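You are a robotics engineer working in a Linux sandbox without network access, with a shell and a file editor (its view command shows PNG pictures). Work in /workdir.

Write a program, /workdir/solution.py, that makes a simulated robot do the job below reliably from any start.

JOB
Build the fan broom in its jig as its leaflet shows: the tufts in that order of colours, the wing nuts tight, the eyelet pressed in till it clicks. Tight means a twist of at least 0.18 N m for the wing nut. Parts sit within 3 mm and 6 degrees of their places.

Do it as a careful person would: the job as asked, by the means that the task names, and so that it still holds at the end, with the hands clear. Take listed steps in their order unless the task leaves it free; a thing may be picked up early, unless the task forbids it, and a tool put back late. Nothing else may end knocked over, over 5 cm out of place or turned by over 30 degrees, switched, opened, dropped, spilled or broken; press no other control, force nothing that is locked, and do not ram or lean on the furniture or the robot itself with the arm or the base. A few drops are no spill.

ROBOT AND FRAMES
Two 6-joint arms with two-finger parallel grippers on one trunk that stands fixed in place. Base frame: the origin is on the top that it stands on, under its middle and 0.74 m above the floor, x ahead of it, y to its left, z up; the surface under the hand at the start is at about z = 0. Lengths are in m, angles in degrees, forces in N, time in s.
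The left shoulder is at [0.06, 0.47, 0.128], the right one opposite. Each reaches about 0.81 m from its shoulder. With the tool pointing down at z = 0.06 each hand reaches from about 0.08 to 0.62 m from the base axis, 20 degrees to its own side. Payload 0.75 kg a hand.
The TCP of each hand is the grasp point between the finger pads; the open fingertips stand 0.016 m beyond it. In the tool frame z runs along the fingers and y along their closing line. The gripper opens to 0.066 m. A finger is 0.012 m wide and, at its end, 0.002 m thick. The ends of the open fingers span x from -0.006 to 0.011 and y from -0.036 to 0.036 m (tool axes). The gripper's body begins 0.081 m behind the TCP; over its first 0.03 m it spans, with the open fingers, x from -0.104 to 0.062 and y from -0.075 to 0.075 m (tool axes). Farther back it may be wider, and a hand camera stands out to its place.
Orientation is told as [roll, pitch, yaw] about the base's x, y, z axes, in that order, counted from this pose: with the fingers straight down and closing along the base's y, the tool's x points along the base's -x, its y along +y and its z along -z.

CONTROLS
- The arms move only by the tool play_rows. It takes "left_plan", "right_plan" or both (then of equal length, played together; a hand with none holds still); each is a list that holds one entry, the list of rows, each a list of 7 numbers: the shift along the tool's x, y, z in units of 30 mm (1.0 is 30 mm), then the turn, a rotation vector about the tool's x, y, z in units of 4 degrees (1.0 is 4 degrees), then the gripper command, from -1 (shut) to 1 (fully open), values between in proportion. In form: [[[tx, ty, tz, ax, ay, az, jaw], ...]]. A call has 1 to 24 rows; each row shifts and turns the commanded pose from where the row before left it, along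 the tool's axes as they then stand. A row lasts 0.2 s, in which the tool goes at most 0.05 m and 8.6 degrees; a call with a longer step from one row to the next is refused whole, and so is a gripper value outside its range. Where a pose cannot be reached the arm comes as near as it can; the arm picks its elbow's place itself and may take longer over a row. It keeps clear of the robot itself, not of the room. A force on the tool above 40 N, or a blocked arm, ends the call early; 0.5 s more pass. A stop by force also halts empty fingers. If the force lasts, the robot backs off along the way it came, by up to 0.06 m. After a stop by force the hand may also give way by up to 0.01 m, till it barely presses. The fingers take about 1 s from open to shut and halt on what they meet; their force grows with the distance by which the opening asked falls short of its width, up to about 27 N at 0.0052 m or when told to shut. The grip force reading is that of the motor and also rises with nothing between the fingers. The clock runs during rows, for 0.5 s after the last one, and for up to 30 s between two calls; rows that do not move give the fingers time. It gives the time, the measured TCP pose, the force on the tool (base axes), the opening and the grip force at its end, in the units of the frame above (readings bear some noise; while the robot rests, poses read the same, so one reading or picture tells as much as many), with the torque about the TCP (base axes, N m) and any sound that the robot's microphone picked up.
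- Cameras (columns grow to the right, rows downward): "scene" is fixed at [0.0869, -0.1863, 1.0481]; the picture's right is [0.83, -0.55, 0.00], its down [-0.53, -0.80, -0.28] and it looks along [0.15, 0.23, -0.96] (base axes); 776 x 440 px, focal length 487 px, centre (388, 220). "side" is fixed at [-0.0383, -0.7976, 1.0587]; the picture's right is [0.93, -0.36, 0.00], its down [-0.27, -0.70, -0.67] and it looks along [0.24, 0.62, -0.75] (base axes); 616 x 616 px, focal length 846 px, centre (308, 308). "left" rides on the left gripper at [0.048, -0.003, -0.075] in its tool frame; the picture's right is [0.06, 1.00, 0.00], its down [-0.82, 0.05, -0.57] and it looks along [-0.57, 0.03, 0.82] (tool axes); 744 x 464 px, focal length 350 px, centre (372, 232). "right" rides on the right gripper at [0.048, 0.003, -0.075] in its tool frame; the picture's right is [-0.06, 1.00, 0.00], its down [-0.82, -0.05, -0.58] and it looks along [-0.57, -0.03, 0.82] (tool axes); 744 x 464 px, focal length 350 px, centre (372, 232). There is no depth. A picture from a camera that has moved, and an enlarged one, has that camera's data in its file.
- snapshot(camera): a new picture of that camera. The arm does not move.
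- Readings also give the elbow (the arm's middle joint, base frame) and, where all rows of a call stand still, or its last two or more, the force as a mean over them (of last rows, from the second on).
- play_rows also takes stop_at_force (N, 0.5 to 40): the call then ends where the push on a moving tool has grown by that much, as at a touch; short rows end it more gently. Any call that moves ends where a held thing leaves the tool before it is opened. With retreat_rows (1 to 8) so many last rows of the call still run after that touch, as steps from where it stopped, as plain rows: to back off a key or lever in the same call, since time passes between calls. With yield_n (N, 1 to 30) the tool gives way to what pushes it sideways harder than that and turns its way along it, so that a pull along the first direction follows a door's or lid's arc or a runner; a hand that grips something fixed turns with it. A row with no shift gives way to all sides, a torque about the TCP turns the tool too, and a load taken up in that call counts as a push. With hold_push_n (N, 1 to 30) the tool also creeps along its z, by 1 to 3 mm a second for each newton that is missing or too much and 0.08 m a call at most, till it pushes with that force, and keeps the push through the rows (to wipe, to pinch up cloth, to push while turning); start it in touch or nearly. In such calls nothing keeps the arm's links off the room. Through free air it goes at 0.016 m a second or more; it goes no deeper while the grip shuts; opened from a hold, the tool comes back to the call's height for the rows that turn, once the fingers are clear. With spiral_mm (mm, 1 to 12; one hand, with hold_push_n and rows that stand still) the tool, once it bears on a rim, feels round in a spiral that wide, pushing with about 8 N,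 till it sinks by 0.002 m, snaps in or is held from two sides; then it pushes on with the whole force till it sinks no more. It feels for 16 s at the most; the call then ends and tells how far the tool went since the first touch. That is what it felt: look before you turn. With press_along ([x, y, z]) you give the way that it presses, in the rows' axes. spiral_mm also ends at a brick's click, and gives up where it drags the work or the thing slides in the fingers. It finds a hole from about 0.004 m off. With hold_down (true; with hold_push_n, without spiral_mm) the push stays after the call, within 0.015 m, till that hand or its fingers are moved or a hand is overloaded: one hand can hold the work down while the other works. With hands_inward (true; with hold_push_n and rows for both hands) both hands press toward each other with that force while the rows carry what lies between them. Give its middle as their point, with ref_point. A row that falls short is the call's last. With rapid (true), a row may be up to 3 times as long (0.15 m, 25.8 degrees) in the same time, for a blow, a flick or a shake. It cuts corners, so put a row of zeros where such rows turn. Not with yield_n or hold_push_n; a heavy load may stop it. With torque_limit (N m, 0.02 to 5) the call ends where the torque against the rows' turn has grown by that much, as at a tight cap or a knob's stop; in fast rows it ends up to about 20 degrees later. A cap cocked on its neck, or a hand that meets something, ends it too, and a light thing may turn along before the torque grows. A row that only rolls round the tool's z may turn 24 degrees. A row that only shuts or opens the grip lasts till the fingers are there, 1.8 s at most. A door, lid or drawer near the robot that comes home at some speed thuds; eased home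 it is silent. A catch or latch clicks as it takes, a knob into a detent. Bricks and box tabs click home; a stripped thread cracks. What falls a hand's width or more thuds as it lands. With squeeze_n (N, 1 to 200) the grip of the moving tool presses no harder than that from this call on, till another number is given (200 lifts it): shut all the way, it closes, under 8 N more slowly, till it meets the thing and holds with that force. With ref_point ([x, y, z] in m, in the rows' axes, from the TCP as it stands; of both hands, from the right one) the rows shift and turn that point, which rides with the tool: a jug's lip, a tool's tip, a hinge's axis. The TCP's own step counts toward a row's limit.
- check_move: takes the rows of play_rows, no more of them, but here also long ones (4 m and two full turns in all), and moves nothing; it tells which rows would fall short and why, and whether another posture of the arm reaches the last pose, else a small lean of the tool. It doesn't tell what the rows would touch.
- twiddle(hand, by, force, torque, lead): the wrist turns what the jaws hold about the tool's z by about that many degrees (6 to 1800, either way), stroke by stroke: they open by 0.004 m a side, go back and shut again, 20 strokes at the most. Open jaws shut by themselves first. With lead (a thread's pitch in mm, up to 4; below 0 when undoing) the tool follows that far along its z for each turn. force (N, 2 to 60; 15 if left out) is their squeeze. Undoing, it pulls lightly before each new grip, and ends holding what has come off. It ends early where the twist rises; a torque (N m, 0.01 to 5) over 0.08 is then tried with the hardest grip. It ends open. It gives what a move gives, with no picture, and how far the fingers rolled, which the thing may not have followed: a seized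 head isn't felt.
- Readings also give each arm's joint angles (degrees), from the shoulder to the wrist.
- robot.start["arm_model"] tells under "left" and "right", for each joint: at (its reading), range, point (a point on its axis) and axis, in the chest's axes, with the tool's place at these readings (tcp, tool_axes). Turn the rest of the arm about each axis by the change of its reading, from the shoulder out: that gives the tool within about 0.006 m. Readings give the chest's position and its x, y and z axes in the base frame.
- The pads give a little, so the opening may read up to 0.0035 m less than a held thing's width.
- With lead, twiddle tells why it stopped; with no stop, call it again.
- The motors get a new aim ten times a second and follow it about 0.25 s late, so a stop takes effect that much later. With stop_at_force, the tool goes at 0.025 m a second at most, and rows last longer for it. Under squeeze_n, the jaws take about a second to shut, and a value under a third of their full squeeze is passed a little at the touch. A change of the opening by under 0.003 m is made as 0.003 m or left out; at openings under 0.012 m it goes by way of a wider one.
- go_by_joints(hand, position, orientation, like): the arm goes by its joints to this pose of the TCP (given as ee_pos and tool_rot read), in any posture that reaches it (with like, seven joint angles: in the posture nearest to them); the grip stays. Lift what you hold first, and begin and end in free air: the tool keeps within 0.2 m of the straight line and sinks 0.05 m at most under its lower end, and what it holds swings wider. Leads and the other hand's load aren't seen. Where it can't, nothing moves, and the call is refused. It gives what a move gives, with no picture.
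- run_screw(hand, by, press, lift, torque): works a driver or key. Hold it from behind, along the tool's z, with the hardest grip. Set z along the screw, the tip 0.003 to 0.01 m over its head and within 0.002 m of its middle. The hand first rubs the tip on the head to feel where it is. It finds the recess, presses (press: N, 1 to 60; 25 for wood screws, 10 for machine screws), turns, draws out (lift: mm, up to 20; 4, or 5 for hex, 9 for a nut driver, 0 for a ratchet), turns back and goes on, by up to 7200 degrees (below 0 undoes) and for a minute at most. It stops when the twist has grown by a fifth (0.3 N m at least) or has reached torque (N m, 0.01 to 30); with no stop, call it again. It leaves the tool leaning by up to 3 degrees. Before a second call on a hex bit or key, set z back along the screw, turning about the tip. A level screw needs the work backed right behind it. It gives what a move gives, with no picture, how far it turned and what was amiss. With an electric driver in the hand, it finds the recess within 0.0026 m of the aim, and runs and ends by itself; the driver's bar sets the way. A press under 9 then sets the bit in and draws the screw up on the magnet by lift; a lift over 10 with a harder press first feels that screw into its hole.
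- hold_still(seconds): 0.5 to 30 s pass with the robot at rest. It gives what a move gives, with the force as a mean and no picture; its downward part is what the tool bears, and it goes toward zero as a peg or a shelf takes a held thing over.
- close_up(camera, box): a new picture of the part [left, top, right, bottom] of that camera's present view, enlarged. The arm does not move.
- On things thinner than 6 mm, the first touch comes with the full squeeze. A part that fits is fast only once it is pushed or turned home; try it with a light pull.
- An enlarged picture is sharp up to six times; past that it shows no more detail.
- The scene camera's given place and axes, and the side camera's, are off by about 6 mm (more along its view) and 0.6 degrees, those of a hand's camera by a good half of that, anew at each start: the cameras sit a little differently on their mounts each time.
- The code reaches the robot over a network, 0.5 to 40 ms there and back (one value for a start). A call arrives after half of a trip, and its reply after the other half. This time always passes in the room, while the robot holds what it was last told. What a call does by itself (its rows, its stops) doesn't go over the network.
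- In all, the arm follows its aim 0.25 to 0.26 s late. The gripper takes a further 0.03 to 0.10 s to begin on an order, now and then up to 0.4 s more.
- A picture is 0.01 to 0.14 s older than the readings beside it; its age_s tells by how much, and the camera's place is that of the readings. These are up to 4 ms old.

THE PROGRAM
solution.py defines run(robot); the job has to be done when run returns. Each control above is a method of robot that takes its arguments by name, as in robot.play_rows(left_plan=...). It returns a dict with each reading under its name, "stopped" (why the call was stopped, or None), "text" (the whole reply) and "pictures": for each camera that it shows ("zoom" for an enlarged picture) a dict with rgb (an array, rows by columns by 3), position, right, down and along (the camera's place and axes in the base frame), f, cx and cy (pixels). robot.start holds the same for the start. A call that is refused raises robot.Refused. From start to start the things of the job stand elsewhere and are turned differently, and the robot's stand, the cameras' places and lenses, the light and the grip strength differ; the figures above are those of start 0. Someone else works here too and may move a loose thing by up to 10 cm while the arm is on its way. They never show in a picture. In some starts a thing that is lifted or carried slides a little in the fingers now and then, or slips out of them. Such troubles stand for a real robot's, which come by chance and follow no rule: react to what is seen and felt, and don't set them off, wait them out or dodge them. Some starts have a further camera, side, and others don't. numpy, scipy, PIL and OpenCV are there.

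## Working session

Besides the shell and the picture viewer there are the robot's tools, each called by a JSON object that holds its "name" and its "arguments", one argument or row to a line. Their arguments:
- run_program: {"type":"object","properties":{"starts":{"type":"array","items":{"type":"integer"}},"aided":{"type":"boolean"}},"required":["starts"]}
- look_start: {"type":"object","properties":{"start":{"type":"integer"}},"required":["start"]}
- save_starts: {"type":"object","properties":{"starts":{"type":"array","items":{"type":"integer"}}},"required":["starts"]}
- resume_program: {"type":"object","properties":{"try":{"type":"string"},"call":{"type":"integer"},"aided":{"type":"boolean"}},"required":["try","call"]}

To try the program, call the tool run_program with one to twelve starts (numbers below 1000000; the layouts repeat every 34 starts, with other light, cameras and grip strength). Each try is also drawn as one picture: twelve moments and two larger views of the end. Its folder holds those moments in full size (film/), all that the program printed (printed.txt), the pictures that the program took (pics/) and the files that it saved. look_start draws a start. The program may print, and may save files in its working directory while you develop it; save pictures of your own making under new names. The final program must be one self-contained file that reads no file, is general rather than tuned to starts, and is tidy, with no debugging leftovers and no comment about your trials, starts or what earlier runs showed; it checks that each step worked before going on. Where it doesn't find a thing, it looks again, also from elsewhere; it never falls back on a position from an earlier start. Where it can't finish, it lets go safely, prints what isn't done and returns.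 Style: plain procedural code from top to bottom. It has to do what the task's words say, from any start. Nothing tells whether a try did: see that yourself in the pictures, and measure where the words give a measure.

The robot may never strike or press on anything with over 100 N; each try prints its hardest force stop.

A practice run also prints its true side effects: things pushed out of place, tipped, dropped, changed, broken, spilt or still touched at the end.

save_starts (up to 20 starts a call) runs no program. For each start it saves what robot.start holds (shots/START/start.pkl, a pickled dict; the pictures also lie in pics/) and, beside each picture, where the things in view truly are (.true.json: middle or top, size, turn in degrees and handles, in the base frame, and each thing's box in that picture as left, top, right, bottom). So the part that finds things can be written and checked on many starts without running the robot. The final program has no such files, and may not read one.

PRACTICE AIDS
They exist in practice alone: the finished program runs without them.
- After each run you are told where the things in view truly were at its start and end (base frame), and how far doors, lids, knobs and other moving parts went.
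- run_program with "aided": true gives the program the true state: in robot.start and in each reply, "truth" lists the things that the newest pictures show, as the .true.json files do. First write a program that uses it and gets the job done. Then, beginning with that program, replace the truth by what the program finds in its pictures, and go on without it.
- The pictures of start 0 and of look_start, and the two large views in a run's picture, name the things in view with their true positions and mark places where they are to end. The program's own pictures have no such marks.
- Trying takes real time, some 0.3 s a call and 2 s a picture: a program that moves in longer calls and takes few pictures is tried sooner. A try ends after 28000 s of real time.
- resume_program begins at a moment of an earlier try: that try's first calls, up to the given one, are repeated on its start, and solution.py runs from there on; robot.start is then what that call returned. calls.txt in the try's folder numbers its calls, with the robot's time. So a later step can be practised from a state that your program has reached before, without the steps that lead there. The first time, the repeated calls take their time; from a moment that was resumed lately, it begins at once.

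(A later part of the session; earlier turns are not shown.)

```bash
cd /workdir; cat src/d_arm.py
```

```text
# ---------------------------------------------------------------- the arms

SIGN = {'left': -1, 'right': 1}
JOINT_LOW = np.array([-170, -95, 30, -150, 12, -172])
JOINT_HIGH = np.array([170, 66, 160, 150, 121, 172])
FRICTION = np.array([.12, .1, .35, .15, .2, .25])
FINE = np.array([.025, .03, .08, .1, .1, .3])
FULL_OPEN = 66.
HOVER = 28.
TIP = np.array([3.7, 0, 15.2])
BODY = np.array([(0, y, -100, 22) for y in (-55, -28, 0, 28, 55)] + [(0, 0, z, 35) for z in (-130, -165, -200)]
                + [(50, 0, -78, 14), (30, 0, -88, 12), (-80, 0, -108, 27), (-50, 0, -120, 18)])
FINGER_TIP = block(-1.26, 8.75, -.1, 1.58, 15.22, 15.22)[:4]
FINGER_NECK = block(-14, 15.7, 3.46, 17.34, -20, -20)[:4]
FINGER_ROOT = block(-23, 20, 5, 33, -62, -27)
FINGER = np.vstack([FINGER_TIP + (FINGER_NECK - FINGER_TIP) * share for share in (0, .12, .25, .45, .7, 1)] + [FINGER_ROOT])
FINGER = np.vstack([FINGER, (FINGER[::2] + FINGER[1::2]) / 2])


def shoulder(hand):
    return np.array([60., -470. * SIGN[hand], 128.])


def links(hand, q):
    """Poses of the elbow, the wrist and the tool at these joint angles."""
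    s = SIGN[hand]
    elbow = shift(*shoulder(hand)) @ turn('z', s * q[0]) @ turn('y', q[1]) @ shift(60, 0, 300)
    wrist = elbow @ turn('y', q[2]) @ shift(z=300)
    return elbow, wrist, wrist @ turn('z', s * q[3]) @ turn('y', q[4]) @ turn('z', s * q[5]) @ shift(z=199.7)


def forward(hand, q):
    return links(hand, q)[2]


def inverse(hand, pose):
    s, wrist = SIGN[hand], apply(pose, [0, 0, -199.7]) - shoulder(hand)
    reach, upper = norm(wrist), np.hypot(60, 300)
    bearing, drop = np.degrees([np.arctan2(wrist[1], wrist[0]), np.arccos(wrist[2] / reach)])
    at_shoulder, at_wrist = (np.degrees(np.arccos(np.clip((a * a + reach * reach - b * b) / (2 * a * reach), -1, 1)))
                             for a, b in ((upper, 300), (300, upper)))
    q1 = drop - at_shoulder - np.degrees(np.arctan2(60, 300))
    rest = (turn('z', bearing) @ turn('y', drop + at_wrist)).T @ pose
    return np.array([s * bearing, q1, drop + at_wrist - q1, s * np.degrees(np.arctan2(rest[1, 2], rest[0, 2])),
                     np.degrees(np.arccos(np.clip(rest[2, 2], -1, 1))), s * np.degrees(np.arctan2(rest[2, 1], -rest[2, 0]))])


def tool(hand):
    """Where the tool truly is."""
    return forward(hand, ARM[hand]['q'] + ARM[hand]['offsets'])


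def joints_for(hand, pose):
    """The joint readings at which the tool truly has this pose, or None if it is out of reach."""
    true = inverse(hand, pose)
    q = true - ARM[hand]['offsets']
    return q if min(true[2], q[2]) > JOINT_LOW[2] and (q > JOINT_LOW).all() and (q < JOINT_HIGH).all() else None


def command(hand, q, urge=0.):
    """The pose to command so that the arm rests at these joint angles or, with an urge for each joint, moves on to them.

    The joints sag and have friction; at the shoulder both grow with the wrist's distance.
    """
    reach = norm(links(hand, q)[1][:2, 3] - shoulder(hand)[:2]) / 1000
    return forward(hand, q + (0, .13 - 2.65 * reach, -.5, 0, 0, 0) + urge * (FRICTION + (0, 1.4 * reach, 0, 0, 0, 0)))


def within_reach(hand, poses):
    """The first of these poses that the arm reaches."""
    for pose in poses:
        if joints_for(hand, pose) is not None:
            return pose
    raise Trouble('a pose is out of reach')


def read_pose(reply, hand):
    pose = shift(*np.array(reply[hand + '_ee_pos']) * 1000)
    pose[:3, :3] = Rotation.from_euler('xyz', reply[hand + '_tool_rot'], degrees=True).as_matrix()
    return pose @ turn('y', 180)


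def call(control, **arguments):
    """One call of the robot; its readings are noted."""
    robot = ROOM['robot']
    try:
        reply = getattr(robot, control)(**arguments)
    except robot.Refused as refusal:
        raise Trouble(f'{control} was refused: {refusal}')
    ROOM['heard'] += ''.join(line for line in reply.get('text', '').splitlines() if line.startswith('heard'))
    for hand in HANDS:
        if hand + '_ee_pos' in reply:
            ARM[hand].update(q=inverse(hand, read_pose(reply, hand)), width=reply[hand + '_gripper_width'] * 1000,
                             joints=reply[hand + '_joint angles'])
    return reply


def play(hand, poses, pace=45., **options):
    """Send the arm through these commanded poses; gives why it did not get through, or None."""
    arm, rows = ARM[hand], []
    for pose in poses:
        step = untwist(inv(arm['sent']) @ pose)
        count = int(max(1, np.ceil(norm(step[:3]) / pace), np.ceil(norm(step[3:]) / 8.4)))
        for k in range(count):
            along = apply(twist([0, 0, 0, *(-step[3:] * k / count)]), step[:3])
            rows.append(row(hand, np.r_[along, step[3:]] / count))
        arm['sent'] = pose
    return play_rows(hand, rows, **options)


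def row(hand, step):
    return [*map(float, step[:3] / 30), *map(float, step[3:] / 4), ARM[hand]['jaw'] / 33 - 1]


def play_rows(hand, rows, **options):
    """Play rows that end at the pose noted as sent; gives why the arm did not get there, or None."""
    arm, reason = ARM[hand], None
    for first in range(0, len(rows), 24):
        reply = call('play_rows', **{hand + '_plan': [rows[first:first + 24]]}, **options)
        reason = reply['stopped'] or next((key for key in reply if key.startswith(hand + ' hand out of reach')), None)
        if reason:
            break
    miss = untwist(inv(arm['sent']) @ command(hand, arm['q']))
    if reason or norm(miss[:3]) > 25 or norm(miss[3:]) > 6:
        resync(hand)
    return reason


def resync(hand):
    """Tell the arm its commanded pose outright, so that rows count from a known one."""
    for height in (0, 4, 12):
        pose = ARM[hand]['sent'] = shift(z=height) @ command(hand, ARM[hand]['q'])
        angles = Rotation.from_matrix((pose @ turn('y', 180))[:3, :3]).as_euler('xyz', degrees=True)
        try:
            call('go_by_joints', hand=hand, position=(pose[:3, 3] / 1000).tolist(), orientation=angles.tolist(),
                 like=list(ARM[hand]['joints']))
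            return
        except Trouble:
            continue


def glide(hand, path, pace=45., urge=1., **options):
    """Run through joint angles, leading each joint by its sag and its friction."""
    poses, last = [], ARM[hand]['q']
    for q in path:
        poses.append(command(hand, q, urge * np.clip((q - last) / FINE, -1, 1)))
        last = q
    return play(hand, poses, pace, **options)


def between(hand, start, end, pace=45.):
    """Joint angles from start to end, about a row apart."""
    poses = [forward(hand, start + (end - start) * share) for share in np.linspace(0, 1, 7)]
    steps = np.array([untwist(inv(a) @ b) for a, b in zip(poses, poses[1:])])
    count = int(6 * max(norm(steps[:, :3], axis=1).max() / pace, norm(steps[:, 3:], axis=1).max() / 8.4) * 1.1) + 1
    return [start + (end - start) * (k + 1) / count for k in range(count)]


def straight(hand, start, goal, pace):
    """Joint angles along the straight way between two true poses, or None if some are out of reach."""
    step = untwist(inv(start) @ goal)
    count = int(max(norm(step[:3]) / pace, norm(step[3:]) / 7)) + 1
    path = [joints_for(hand, start @ twist(step * (k + 1) / count)) for k in range(count)]
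    return None if any(q is None for q in path) else path


def slide(hand, goal, pace=20., **options):
    path = straight(hand, tool(hand), goal, pace)
    if path is None:
        raise Trouble('a pose is out of reach')
    return glide(hand, path, **options)


def settle(hand, goal, tolerance, tries=8):
    """Nudge the joints till the fingertips are at the goal."""
    aim, urge = joints_for(hand, goal), np.ones(6)
    for _ in range(tries if aim is not None else 0):
        miss = apply(tool(hand), TIP) - apply(goal, TIP)
        if norm(miss[:2]) < tolerance and abs(miss[2]) < tolerance + .3:
            return True
        before = ARM[hand]['q']
        glide(hand, [aim], urge=urge)
        stuck = np.abs(ARM[hand]['q'] - before) < .3 * np.abs(aim - before) - FINE / 2
        urge = np.where(stuck, np.minimum(urge + .3, 2.2), 1)
    return False


def go(hand, goal, pace, tolerance):
    slide(hand, goal, pace)
    settle(hand, goal, tolerance)


def touch_down(hand, goal):
    """Go down to a pose and a little beyond it, till something stops the fingers."""
    for depth in (1, 3, 5):
        slide(hand, shift(z=-depth) @ goal)
        if apply(tool(hand), TIP)[2] > apply(goal, TIP)[2] - depth + 1.5:
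            break


def relax(hand):
    """Stay in place without pressing on anything."""
    glide(hand, [ARM[hand]['q']])


def jaws(hand, width, **options):
    ARM[hand]['jaw'] = float(width)
    return play(hand, [ARM[hand]['sent']], **options)


def roll(hand, angle, step=24., **options):
    """Turn the wrist alone, clockwise as seen from above; gives the reason of a stop, or None."""
    count = int(np.ceil(abs(angle) / step))
    ARM[hand]['sent'] = ARM[hand]['sent'] @ turn('z', angle)
    return play_rows(hand, [row(hand, np.array([0, 0, 0, 0, 0, angle / count]))] * count, **options)


def faces(corners):
    return np.unique(ConvexHull(corners).equations.round(4), axis=0)


def beyond(planes, points):
    """How far each point lies outside each face."""
    return points @ planes[:, :3].T + planes[:, 3]


def distance(solids, points):
    """About how far each point is from the nearest of some convex solids, given by their faces."""
    firsts = np.cumsum([0] + [len(solid) for solid in solids[:-1]])
    return np.maximum.reduceat(beyond(np.vstack(solids), points), firsts, axis=1).min(1)


def finger_points(width):
    side = np.c_[FINGER + (0, width / 2, 0), np.zeros(len(FINGER))]
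    return np.vstack([side, side * (1, -1, 1, 1)])


def clearance(hand, q, solids, points):
    """The least room between the solids and the arm with these (x, y, z, radius) points on its tool."""
    elbow, wrist, pose = links(hand, q + ARM[hand]['offsets'])
    forearm = np.linspace(elbow[:3, 3], wrist[:3, 3], 6)
    spine = np.vstack([forearm, apply(elbow, [(-60, 0, 0)])])
    return (distance(solids, np.vstack([apply(pose, points[:, :3]), spine])) - np.r_[points[:, 3], [30] * 6, 45]).min()


def bulk(hand):
    """The gripper and what it holds, as points on the tool."""
    return np.vstack([BODY, finger_points(max(ARM[hand]['jaw'], ARM[hand]['width'])), ARM[hand]['load']])


def inward(hand, pose):
    """The level direction from a pose to the arm's shoulder."""
    return np.r_[shoulder(hand)[:2] - pose[:2, 3], 0] / norm(shoulder(hand)[:2] - pose[:2, 3])


def raised(hand, pose):
    """Joint angles up from the pose till all is above the work: straight up as far as the reach and the room allow."""
    points, path = bulk(hand), []
    while (distance(ROOM['low'], apply(pose, points[:, :3])) - points[:, 3]).min() < 22 and len(path) < 12:
        steps = [(way, shift(*(inward(hand, pose) * way + (0, 0, 15))) @ pose) for way in (0, 6, 12, 20, -6, -12, -20)]
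        steps = [(way, higher, joints_for(hand, higher)) for way, higher in steps if joints_for(hand, higher) is not None]
        if not steps:
            break
        _, pose, q = min(steps, key=lambda step: abs(step[0]) / 4 - min(clearance(hand, step[2], ROOM['tall'], points), 6))
        path.append(q)
    return path


def stand_off(pose):
    """Where the tool comes from and goes back to when it works at this pose."""
    return shift(z=HOVER) @ pose @ shift(z=-20)


def tucked(hand, q):
    """The arm drawn in at the same bearing and wrist roll."""
    return np.array([q[0], -18., 104., 0., 94., q[5]])


def lifted(hand, q, height):
    """The arm with its tool higher by so much, and drawn in as far as that needs."""
    pose = forward(hand, q + ARM[hand]['offsets'])
    higher = (joints_for(hand, shift(*(inward(hand, pose) * way + (0, 0, height))) @ pose) for way in (0, 15, 30, 60))
    return next((joints for joints in higher if joints is not None), tucked(hand, q))


def travel(hand, goal, tries=2):
    """Go up, over and down to a true pose, by the lowest route that keeps clear of the room."""
    end = joints_for(hand, within_reach(hand, [goal]))
    up, down = [ARM[hand]['q']] + raised(hand, tool(hand)), raised(hand, goal)[::-1] + [end]
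    other = HANDS[hand == 'left']
    solids = ROOM['tall'] + ROOM['low'] + [faces(arm_hull(other))]
    ends, routes = (up[-1], down[0]), []
    drawn_in = [tucked(hand, q) for q in ends]
    for via in ([], *([lifted(hand, q, height) for q in ends] for height in (20, 45)), drawn_in[:1], drawn_in[1:], drawn_in):
        stops = [up[-1]] + via + [down[0]]
        route = [q for a, b in zip(stops, stops[1:]) for q in between(hand, a, b)]
        room = [clearance(hand, q, solids, bulk(hand)) for q in [up[-1]] + route]
        routes.append((min(room) - min(room[0], room[-1], 18), route))
        if routes[-1][0] > -3:
            break
    reason = glide(hand, up[1:] + max(routes, key=lambda r: r[0])[1] + down[1:])
    if reason and tries > 1 and 'out of reach' in reason:
        return travel(hand, goal, tries - 1)
    if reason:
        raise Trouble(f'the {hand} arm did not get there: {reason}')
    resync(hand)


def is_allowed(hand, q):
    """Whether the robot lets the arm take this posture; near its own body it has to be asked."""
    if clearance(hand, q, ROOM['body'], np.vstack([BODY, finger_points(FULL_OPEN)])) > 18:
        return True
    stops = [ARM[hand]['q'], tucked(hand, ARM[hand]['q']), tucked(hand, q), lifted(hand, q, 90), q]
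    poses = [ARM[hand]['sent']] + [forward(hand, a + (b - a) * k / 4) for a, b in zip(stops, stops[1:]) for k in range(1, 5)]
    rows = [row(hand, untwist(inv(a) @ b)) for a, b in zip(poses, poses[1:])]
    return 'fall short' not in call('check_move', **{hand + '_plan': [rows]})['text']


def arm_hull(hand):
    elbow, wrist, pose = links(hand, ARM[hand]['q'])
    spine = np.vstack([shoulder(hand), elbow[:3, 3], wrist[:3, 3], apply(pose, bulk(hand)[:, :3])])
    return (spine[:, None] + 30 * np.vstack([np.eye(3), -np.eye(3)])).reshape(-1, 3)


def is_parked(hand):
    return np.abs(ARM[hand]['q'] - tucked(hand, np.zeros(6))).max() < 8


def park(hand):
    """Draw the arm in at its own side of the table."""
    if not is_parked(hand):
        travel(hand, forward(hand, tucked(hand, np.zeros(6)) + ARM[hand]['offsets']))


def lay_out_room():
    """The fixed things as convex solids: the tall ones, and what lies low on the table."""
    jig, leaflet = ROOM['jig'], ROOM['jig'] @ ROOM['leaflet']
    mast = [lathed([(50, 0), (50, 45)]), lathed([(34, 0), (34, 95)]),
            np.vstack([lathed([(20, 90)]), lathed([(30, 700)], (-100, 0))])]
    bases = [lathed([(r, 0), (r, z)], shoulder(hand)[:2], 8) for hand in HANDS for r, z in ((108, 15), (70, 150))]
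    stand = [(x, y, z) for y in (-212, 212) for x, z in ((-2, 0), (-2, 8), (150, 270), (195, 0))]
    walls = [apply(jig, block(-900, 900, 718, 1000, -10, 900)), apply(leaflet, block(200, 400, -1000, 1000, -10, 900))]
    other_work = apply(jig, block(-170, 250, -900, -560, 0, 110))
    ROOM['tall'] = [faces(solid) for solid in mast + bases + walls + [apply(leaflet, stand), other_work]]
    ROOM['body'] = [faces(solid) for solid in mast + [lathed([(132, 0), (96, 175)], shoulder(hand)[:2]) for hand in HANDS]]
    ROOM['fittings'] = [faces(apply(jig, corners)) for corners, _ in jig_solids()]
    ROOM['low'] = [faces(block(-900, 1500, -1500, 1500, -100, 25)), faces(apply(jig, prism(PLATE, 0, 42))),
                   faces(apply(jig, block(-108, 108, 45, 130, 0, 66)))]


def take_turn(hand):
    """Only one arm is out over the table at a time."""
    park(HANDS[hand == 'left'])
```

```bash
cd /workdir; cat src/i_finish.py; cat dev/hook.py
```

```text
# ---------------------------------------------------------------- tightening the nuts and pressing the eyelet home

NUT_START, NUT_HOME = 51., 45.3
FORK, FORK_OPEN = 22., 50.
STROKE_END, WRIST_END = 100., 168.


def wrist_angle(hand):
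    return SIGN[hand] * ARM[hand]['q'][5]


def over(hand, point, leaning):
    """The tool with the middle of its axis at a point, leaning towards its shoulder, the wrist at its middle."""
    return shift(*point) @ pointing(bearing(hand, point), -leaning)


def working_lean(point):
    """The hand that reaches a point most nearly from straight above, and how far it has to lean."""
    for leaning in range(0, 31, 2):
        for hand in sorted(HANDS, key=lambda hand: norm(point[:2] - shoulder(hand)[:2])):
            q = joints_for(hand, over(hand, point, leaning) @ shift(z=-TIP[2] - 30))
            if q is not None and q[2] > 40:
                return hand, leaning
    raise Trouble('no hand reaches a nut from above')


def look_at_nut(hand, part):
    """The nut's pose on its stud as the hand's camera has it, and its height over the jig."""
    jig = look_at_seat(hand, part['seat'], ROOM['jig'])
    pose = find_in_seat(close_look(hand, part, jig @ part['seat'], 12), part, jig @ part['seat'])
    if pose is None:
        forget(part, 'was not seen on its stud')
    part['pose'] = ROOM['jig'] @ inv(jig) @ pose
    return pose, (inv(jig) @ pose)[2, 3]


def rolled(hand, pose, angle):
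    """The pose with the wrist turned to this angle."""
    return pose @ turn('z', angle - SIGN[hand] * joints_for(hand, pose)[5])


def centre_fork(hand, centre, beside=0.):
    """Bring the wrist's axis onto the nut's, or so far beside it, and leave the arm at rest there."""
    settle(hand, rolled(hand, centre, wrist_angle(hand)) @ shift(beside), .9, 4)
    relax(hand)


def feels_tight(hand, centre):
    """Turn slowly, with both fingers on the wings, till the twist is reached twice at the same place."""
    stops = []
    while len(stops) < 5:
        roll(hand, -12)
        centre_fork(hand, centre, -2.5)
        if 'torque' not in (roll(hand, min(72, WRIST_END - wrist_angle(hand)), 3, torque_limit=.27) or ''):
            return False
        stops.append(wrist_angle(hand))
        if len(stops) > 1 and abs(stops[-1] - stops[-2]) < 6:
            return True
    return False


def fork_on(part, wrist):
    """Lower the open fingers on either side of a nut's wings, the wrist within 90 degrees of this angle.

    Gives the hand and its pose on the nut's axis.
    """
    stud = ROOM['jig'] @ shift(*part['seat'][:2, 3])
    hand, leaning = working_lean(apply(stud, (0, 0, 53)))
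    height = 60 + leaning / 10
    take_turn(hand)
    ARM[hand]['jaw'] = FULL_OPEN
    travel(hand, over(hand, apply(stud, (0, 0, height)), leaning) @ shift(z=7 - TIP[2] - 30))
    pose, foot = look_at_nut(hand, part)
    centre = over(hand, apply(pose, (0, 0, height - foot)), leaning) @ shift(z=7 - TIP[2])
    along = rolled(hand, centre, wrap(heading(inv(rolled(hand, centre, 0)) @ pose) - wrist, 180) + wrist)
    ARM[hand]['jaw'] = FORK_OPEN
    slide(hand, along @ shift(z=-30))
    slide(hand, along, 6)
    return hand, centre


def tighten(part):
    """Spin a nut down with the fingers as a fork beside its wings, and make it tight; tells whether it is."""
    hand, centre = fork_on(part, -10)
    for _ in range(18):
        centre_fork(hand, centre)
        jaws(hand, FORK)
        stop = 'askew' if ARM[hand]['width'] > FORK + 3 else roll(hand, STROKE_END - wrist_angle(hand), 9, torque_limit=.1)
        if stop:
            break
        roll(hand, -20)
        jaws(hand, FORK_OPEN)
        roll(hand, -180)
    tight = 'torque' in (stop or '') and feels_tight(hand, centre)
    roll(hand, -20)
    back_off(hand, FORK_OPEN)
    return look_at_nut(hand, part)[1] < NUT_HOME + 1.8 and tight


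def loosen(part):
    """Undo a nut by about a quarter turn."""
    part['fast'] = False
    hand, centre = fork_on(part, 75)
    centre_fork(hand, centre)
    jaws(hand, FORK)
    roll(hand, -30, 9)
    centre_fork(hand, centre, -2.5)
    roll(hand, -120, 5)
    roll(hand, 20)
    back_off(hand, FORK_OPEN)


def press_home(part):
    """Press on the eyelet's head with the fingertips till it clicks; tells whether it did."""
    if 'snap' in ROOM['heard'] or 'click' in ROOM['heard']:
        return True
    hand, leaning = working_lean(apply(part['pose'], (0, 0, 21)))
    arm, touching = ARM[hand], shift(-TIP[0], 0, -TIP[2])
    take_turn(hand)
    arm['jaw'] = FULL_OPEN
    travel(hand, over(hand, apply(part['pose'], (0, 0, 21)), leaning) @ touching @ shift(z=-25))
    pose, share = fit_part(close_look(hand, part, part['pose'], 8), part, part['pose'], 2)
    if share < .35:
        forget(part, 'was not seen in its hole')
    top = over(hand, apply(pose, (0, 0, 21)), leaning) @ touching
    jaws(hand, 14)
    go(hand, top @ shift(z=-2), 8, .6)
    play_rows(hand, [row(hand, np.zeros(6))] * 14, hold_push_n=30)
    resync(hand)
    for depth in (14, 18, 23):
        if 'snap' not in ROOM['heard'] and 'click' not in ROOM['heard']:
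            play(hand, [arm['sent'] @ shift(z=depth)], depth / 3)
            resync(hand)
    back_off(hand, 14)
    return 'snap' in ROOM['heard'] or 'click' in ROOM['heard']


# ---------------------------------------------------------------- keeping the tufts in their slots

CREEP = 2.


def stray_tufts():
    """The tufts that lie off the ends of their slots as seen from every side; each notes by how much."""
    tufts = seated('tuft')
    offs = np.full(len(tufts), np.inf)
    for hand in views_of(apply(ROOM['jig'], (0, 130, 30)), 200, (0, 70, -70), 3):
        jig = look_at_seat(hand, JIG_MIDDLE, ROOM['jig'])
        pic = take_close(hand, np.array([apply(jig @ part['seat'], (0, 60, 0)) for part in tufts]), 30)
        seen = np.array([binding_off(pic, part, jig @ part['seat']) for part in tufts])
        seen -= np.clip(np.median(seen), -2.2, -.4)
        offs = np.where(np.abs(seen) < np.abs(offs), seen, offs)
        if np.abs(offs).max() < CREEP:
            break
    for part, off in zip(tufts, offs):
        part['off'] = off
    return [part for part in tufts if (CREEP <= part['off'] < np.inf or part['off'] < -4) and part['pushes'] < 4]


def push_in(part):
    """Take a tuft that has crept outward by its binding, and push it back to the end of its slot."""
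    crept = part['seat'] @ shift(y=part['off'])
    for _, hand, hold, pose in usable([hold for hold in HOLDS['tuft'] if hold['seats']], [ROOM['jig'] @ crept], obstacles(part))[:1]:
        take_turn(hand)
        ARM[hand]['jaw'] = FULL_OPEN
        travel(hand, stand_off(pose @ hold['pose']))
        pose = look_at_seat(hand, part['seat'], ROOM['jig']) @ crept
        if close_on(hand, pose @ hold['pose'], hold):
            slide(hand, shift(*-pose[:3, 1] * (part['off'] + 2)) @ tool(hand), 1.5)
            relax(hand)
        back_off(hand, hold['opening'])


def mend_tufts():
    """Push back the tufts that the work has shaken outward, and note those that are gone; tells whether all were in place.

    A tight nut pinches the tufts near it, so the nearest one is loosened first.
    """
    astray = stray_tufts() if seated('tuft') else []
    for part in astray[:1]:
        tight = [nut for nut in seated('nut') if nut['fast']]
        if tight:
            loosen(min(tight, key=lambda nut: apart(nut['seat'], part['seat'])))
    for part in astray:
        part['pushes'] += 1
        if not (0 < part['off'] < 19 and seated('clamp')):
            forget(part, 'is no longer in its slot')
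        push_in(part)
    return not astray


# ---------------------------------------------------------------- the job

TUFTS = ((0, BLUE), (-1, YELLOW), (1, YELLOW), (-2, RED), (2, RED), (-3, GREEN), (3, GREEN))


def list_parts():
    """The parts in the leaflet's order, each with its seat in the jig."""
    parts = [make_part('tuft', colour, turn('z', -slot * SLOT_PITCH) @ shift(0, SLOT_END + .2, 27)) for slot, colour in TUFTS]
    parts.append(make_part('clamp', seat=shift(z=FAN_TOP)))
    parts += [make_part(kind, seat=shift(*stud, z)) for kind, z in (('washer', CLAMP_TOP), ('nut', NUT_START)) for stud in STUDS]
    return parts + [make_part('eyelet', seat=shift(*EYE_HOLE, 19.5))]


def advance(part):
    """Seat a part or, if it sits, make it fast; tells whether that worked."""
    if not part['done']:
        ROOM['heard'] = ''
        return bring(part)
    part['fast'] = tighten(part) if part['kind'] == 'nut' else press_home(part)
    return part['fast']


def unfinished():
    return [part for part in PARTS if not (part['done'] and part['fast'])]


def keep_trying(tries, step, *arguments):
    """Repeat a step till it has worked; gives None, or why it did not."""
    reason = 'the tries are used up'
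    for _ in range(tries):
        try:
            recover()
            if step(*arguments):
                return None
        except Trouble as trouble:
            reason = str(trouble)
    return reason


def build():
    """Do the steps in order; gives None, or why the next one cannot be done."""
    search(PARTS)
    for part in PARTS:
        if is_in_the_way(part):
            keep_trying(5, bring, part, True)
    for _ in range(4 * len(PARTS)):
        reason = keep_trying(14, advance, unfinished()[0])
        if not reason:
            keep_trying(5, mend_tufts)
        if reason or not unfinished():
            return reason
    return 'the parts do not stay in their places'


def run(robot):
    PARTS[:] = list_parts()
    try:
        set_up(robot)
        reason = build()
    except Trouble as trouble:
        reason = str(trouble)
    for step in (recover, lambda: park('left'), lambda: park('right')):
        try:
            step()
        except Trouble as trouble:
            print(f'While clearing the hands: {trouble}.')
    left = unfinished() + [part for part in seated('tuft') if abs(part['off']) > 3]
    print(f'Not done: {", ".join(map(name, left))}; {reason or "not at the end of its slot"}.' if left else 'The broom is built.')

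# ================= DEV HOOKS =================
import pickle as _pk, time as _time, sys as _sys, os as _os, re as _re
LOG=[]; CALLS=[]; _T0=_time.time()
np.set_printoptions(precision=2,suppress=True,linewidth=200)
_call=call
def call(control,**a):
    if _time.time()-_T0>CAP_REAL+400: say('CAP TROUBLE time'); raise Cap()
    moment(); t=_time.time(); reply=_call(control,**a)
    if control=='close_up' and 'keys' not in _W: _W['keys']=say('KEYS',list(reply))
    ROOM['after']={h:(ARM[h]['sent'],ARM[h]['jaw']) for h in HANDS}
    ROOM['t']=reply.get('t',ROOM.get('t',0)); ROOM['reply']=reply
    if 'truth' in reply: ROOM['truth']=reply['truth']; watch(reply['truth'])
    CALLS.append((control,_time.time()-t,{h:(ARM[h]['q'].copy(),inverse(h,ARM[h]['sent'])) for h in HANDS},[k[:-5] for k in a if k.endswith('_plan')],reply.get('stopped'),{h:reply.get(h+'_contact_force',[0]*3)+reply.get(h+'_ft_torque',[0]*3) for h in HANDS},_stack()))
    if reply.get('stopped'): say('STOP',reply['stopped'][:110],_stack()[:3])
    for k in reply:
        if 'out of reach' in k: say('SHORT',k[:5],str(reply[k])[:90],_stack()[:5])
    for l in reply.get('text','').splitlines():
        if l.startswith('heard'): say(l)
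    return reply
_W={}
def watch(T):
    if not seated('clamp'): return
    ch=[]
    for t in T:
        c=np.array(t['centre'])*1000; k=None
        if 'tuft' in t['name']:
            d=apply(inv(ROOM['jig']),c); k=round(np.degrees(np.arctan2(d[0],d[1]))/12)
        elif 'stock' in t['name'] or 'clamp' in t['name']: k=t['name'][:5]
        if k is None: continue
        if k not in _W: _W[k]=[c,c]
        if norm(c-_W[k][1])>(1.2 if isinstance(k,int) else .9):
            _W[k][1]=c; d=c-_W[k][0]; ch.append((k,d[:2].round().astype(int).tolist(),*(['r%.1f'%(d[:2]@polar(1,12*k))] if isinstance(k,int) else [t['yaw']]),*(['tilt%d'%t['tilt']] if t['tilt'] else [])))
    if ch: say('WATCH',ch,_stack()[1:4])
_LOGF=open('log.txt','w')
def say(*a): print('[%d t%.0f p%d]'%(len(CALLS),ROOM.get('t',0),len(LOG)),*a,flush=True,file=_LOGF)
def _stack():
    f=_sys._getframe(2); tag=[]
    while f and len(tag)<7:
        if f.f_code.co_name not in('traced','_run') and f.f_code.co_name[0]!='<': tag.append(f.f_code.co_name)
        f=f.f_back
    return tag
_prepare=prepare
def prepare(camera,raw):
    pic=_prepare(camera,raw); r=dict(raw); r['rgb']=cv2.imencode('.jpg',np.asarray(raw['rgb']),[cv2.IMWRITE_JPEG_QUALITY,96,cv2.IMWRITE_JPEG_SAMPLING_FACTOR,cv2.IMWRITE_JPEG_SAMPLING_FACTOR_444])[1]
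    LOG.append(dict(camera=camera,raw=r,pose=pic['pose'],gains=CAMERA[camera]['gains'],stack=_stack(),call=len(CALLS),truth=ROOM.get('truth'),
        arm={k:v for k,v in ARM[camera].items() if k!='part'} if camera in HANDS else None,jig=ROOM.get('jig'),fits=[]))
    pic['log']=LOG[-1]
    return pic
_fit=fit_model
def fit_model(model,pic,guess,doubt,reaches,frame=None,edges=outline,play=()):
    pics=[pic]; out=_fit(model,pic,guess,doubt,reaches,frame,edges,play); fr=guess if frame is None else frame
    name=next(((p['kind'],p['colour']) for p in PARTS if p['model']['planes'] is model.get('planes')),('jig',None)); who=_stack()
    for pic in pics:
        if 'log' in pic: pic['log']['fits'].append(dict(name=name,who=who[:2],guess=guess,pose=out[0],share=out[1],points=model['points']))
    if 'set_up' not in who and 'look_at_nut' not in who[:2] and 'look_at_seat' not in who[:2] and 'track' not in who and 'recognise' not in who and 'fit_both' not in who and not (name[0]=='nut' and 'find_in_seat' in who): say('  fit',who[who[0]=='fit_part'],name[0],'%.2f'%out[1],out[2],untwist(inv(fr)@out[0]@inv(guess)@fr).round(1),*([out[4].round(1)] if len(play) else []))
    return out
def trace(name,show):
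    f=globals().get(name)
    if f is None: return
    def traced(*a,**k):
        t=_time.process_time()
        try: out=f(*a,**k)
        except Trouble as e: say(name,'TROUBLE',e); raise
        s=show(out,*a,**k)
        if s is not None: say(name,*s,*(['cpu %.1f'%(_time.process_time()-t)] if _time.process_time()-t>2 else []))
        return out
    globals()[name]=traced
def where(p): return None if p['pose'] is None else (middle_of(p).round().astype(int).tolist(),round(heading(p['pose'])),round(lean(p['pose'])))
trace('recognise',lambda o,pic,point,r,parts:(o[1],'%.2f'%o[0],point.round()) if o[0]>.6 else None)
trace('scan',lambda o,cam,cells:(cam,'missing',[p['kind'] for p in PARTS if p['pose'] is None]))
trace('search',lambda o,parts,near=None:(o,[(p['kind'],where(p)) for p in parts]))
def _tt(part):
    w={'clamp':'bar'}.get(part['kind'],name(part).replace(' tuft',''))
    T=[t for t in ROOM.get('truth') or [] if w in t['name']]; m=(ROOM['jig']@part['seat'])[:2,3]
    T=sorted(T,key=lambda t:norm(np.array(t['centre'][:2])*1000-m))[:1]
    return [(np.round(np.array(t['centre'])*1000).astype(int).tolist(),t['yaw'],t['tilt'],t.get('foot_top_z')) for t in T]
trace('plan',lambda o,part,seats,aside=False:('TROUBLE no plan',where(part)) if o is None else ('=====',name(part),where(part),o[0],'seat' if o[4] else 'rest %s'%o[3][:2,3].round(),'w%d/%d'%(o[1]['width'],o[1]['opening']),'lean %d,%d'%(lean(o[2]@o[1]['pose']),lean(o[3]@o[1]['pose'])),'cost %.0f'%ROOM.get('plan cost',0)))
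trace('pick',lambda o,hand,part,hold:(o,'width %.1f'%ARM[hand]['width']))
trace('find_again',lambda o,hand,part:(where(part),))
def _rt(hand,v): return apply(turn('z',-bearing(hand,tool(hand)[:3,3])),v).round(1)
trace('sink',lambda o,hand,goal,drop:(' ',round(drop,1),_rt(hand,held_off(hand,goal)[:3])))
trace('lower',lambda o,hand,goal:(_rt(hand,held_off(hand,goal)[:3]),untwist(inv(goal)@tool(hand)@ARM[hand]['held'])[3:].round(1)))
trace('look_at_seat',lambda o,hand,seat,guess:(['%.2f'%f['share'] for f in LOG[-1]['fits']],(o@seat-guess@seat)[:3,3].round(1),ROOM['play'].round(1)))
_BO=[]
trace('binding_off',lambda o,pic,part,seat:_BO.append(round(float(o),1)))
def _bo(o): s=list(_BO); _BO.clear(); return (s,*(['ASTRAY',[(PARTS.index(p) if 0 else [q is p for q in PARTS].index(True),round(p['off'],1)) for p in o]] if o else []))
trace('stray_tufts',_bo)
trace('inspect',lambda o,part:(where(part),part['pose'][2,:3].round(2),_near(part)))
trace('fit_both',lambda o,pics,part,pose:(middle_of(part,pose).round(),'->',middle_of(part,o[0]).round(),'%.2f'%o[1]))
trace('claim_seat',lambda o,part,point:(part['done'],) if part['done'] else None)
trace('push_in',lambda o,part:(round(part['off'],1),'w %.1f'%min(ARM[h]['width'] for h in HANDS)))
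trace('loosen',lambda o,part:(where(part),_tt(part)))
def _near(part):
    w={'clamp':'bar'}.get(part['kind'],name(part).replace(' tuft',''))
    c=apply(part['pose'],{'tuft':(0,83.5,0),'clamp':(0,86,4.5),'eyelet':(0,0,10.5)}.get(part['kind'],MIDDLE[part['kind']]))
    T=sorted([t for t in ROOM.get('truth') or [] if w in t['name']],key=lambda t:norm(np.array(t['centre'])*1000-c))[:1]
    return [('err',(c-np.array(t['centre'])*1000).round().astype(int).tolist(),t['yaw'],t['tilt']) for t in T]
trace('try_seat',lambda o,hand,seat,aim:(bool(o),aim))
trace('find_mark',lambda o,hand,jig:(o[:2,3].round(1),))
trace('check_seat',lambda o,part,seat,jig,views:(o,'unseen' if part['pose'] is None else untwist(inv(ROOM['jig']@seat)@part['pose']).round(1),_tt(part)))
trace('look_at_nut',lambda o,hand,part:('foot %.1f'%o[1],'yaw %.0f'%heading(o[0]),_tt(part)))
trace('roll',lambda o,hand,angle,step=24.,**k:('%.0f'%angle,k,'at %.1f'%wrist_angle(hand),'w %.1f'%ARM[hand]['width'],ROOM['reply'][hand+'_contact_force']) if k else None)
def _held(hand):
    part=ARM[hand]['part']; p=tool(hand)@ARM[hand]['held']; w={'clamp':'bar'}.get(part['kind'],name(part).replace(' tuft',''))
    c=apply(p,{'tuft':(0,83.5,0),'clamp':(0,86,4.5),'eyelet':(0,0,10.5)}.get(part['kind'],MIDDLE[part['kind']]))
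    T=sorted([t for t in ROOM.get('truth') or [] if w in t['name']],key=lambda t:norm(np.array(t['centre'])*1000-c))[:1]
    tl=np.degrees(np.arcsin(abs(p[2,1]))) if part['kind']=='tuft' else lean(p)
    return [('err',(c-np.array(t['centre'])*1000).round().astype(int).tolist(),'tilt %.0f/%d'%(tl,t['tilt'])) for t in T]
_lih=look_in_hand
def look_in_hand(hand):
    old=ARM[hand]['held']; ok=_lih(hand); pin=shift(*ARM[hand]['hold']['pinch']); d=untwist(inv(pin)@ARM[hand]['held']@inv(old)@pin)
    say('held',[s for s in _stack() if s not in('check_hold','look_in_hand')][:1],d[[0,2,4]].round(1),'SLID' if max(abs(d[0]),abs(d[2]),abs(d[4])/3)>2.2 else '','%.2f/%d'%(max(f['share'] for f in LOG[-1]['fits']),len(LOG[-1]['fits'])),'' if ok else 'UNSEEN',_held(hand)); return ok
for _n in('tighten','press_home','feels_tight','put_aside','put_down','insert','bring','look_in_hand','travel','check_hold'): trace(_n,(lambda o,*a,**k:(o,)) if _n in('tighten','press_home','feels_tight','put_aside') else lambda o,*a,**k:None)
MOMENTS={}
def moment():
    arms={h:dict(ARM[h]) for h in HANDS}
    for h,(s,j) in ROOM.get('after',{}).items(): arms[h].update(sent=s,jaw=j)
    idx={h:[i for i,p in enumerate(PARTS) if p is arms[h].get('part')] for h in HANDS}
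    MOMENTS['%.2f'%ROOM.get('t',0)]=(arms,{k:v for k,v in ROOM.items() if k not in('robot','reply','truth')},[dict(p) for p in PARTS],len(CALLS),idx,{c:dict(v) for c,v in CAMERA.items()})
def dump():
    moment(); _pk.dump(MOMENTS,open('moments.pkl','wb'))
    _pk.dump(LOG,open('log.pkl','wb')); _pk.dump(CALLS,open('calls.pkl','wb'))
    _pk.dump((ARM,{k:v for k,v in ROOM.items() if k not in('robot','reply')},CAMERA,PARTS),open('state.pkl','wb'))
    say('real %.0f s, in calls %.0f s'%(_time.time()-_T0,sum(c[1] for c in CALLS)))
START=int((_re.findall(r'start(\d+)',_os.getcwd()) or [-1])[-1])
def tell_truth(word):
    J=[t for t in ROOM.get('truth') or [] if word in t['name']]
    h=ROOM.get('near'); J=[t for t in J if h is None or norm(np.array(t['centre'][:2])*1000-h)<40]
    say('TRUTH',[(t['name'][:6],t['centre'],t['yaw'],t['tilt'],t['foot_top_z']) for t in J])
def restore(robot,run=None):
    if not robot.start.get('t',0)>0: return False
    import glob
    for f in sorted(glob.glob('/workdir/runs/%s_start%d/moments.pkl'%('%03d'%run if run else '*',START)))[::-1]:
        M=_pk.load(open(f,'rb')); k=min(M,key=lambda k:abs(float(k)-robot.start['t']))
        if abs(float(k)-robot.start['t'])<.45: break
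    else: raise Exception('no moment %s'%robot.start['t'])
    a,r,p,n,idx,cams=M[k]
    ARM.update(a); ROOM.update(r,robot=robot,reply=robot.start); PARTS[:]=p; CALLS[:]=[('x',0,None,[],None)]*n; CAMERA.update(cams)
    for q in PARTS: q.update({k:v for k,v in make_part(q['kind'],q['colour']).items() if k in('solids','model','pieces')})
    for h in HANDS: ARM[h]['part']=PARTS[idx[h][0]] if idx[h] else None
    for q,n in zip(PARTS,list_parts()): q.update(seat=n['seat'],fast=q['fast'] or n['fast']); q.setdefault('off',0.); q.setdefault('pushes',0)
    ROOM.setdefault('misses',[]); ROOM['play']=np.r_[ROOM.get('play',[]),np.zeros(6)][:6]; rebuild_jig(); lay_out_room()
    say('restored from',f); return True

class Cap(BaseException): pass
_advance=advance; _TRIES={}
def advance(part):
    k=id(part); _TRIES[k]=_TRIES.get(k,0)+1
    if _TRIES[k]>CAP_TRIES+5*(part['kind']=='nut') or _time.time()-_T0>CAP_REAL: say('CAP TROUBLE capped'); raise Cap()
    return _advance(part)
CAP_TRIES,CAP_REAL=6,4500
```

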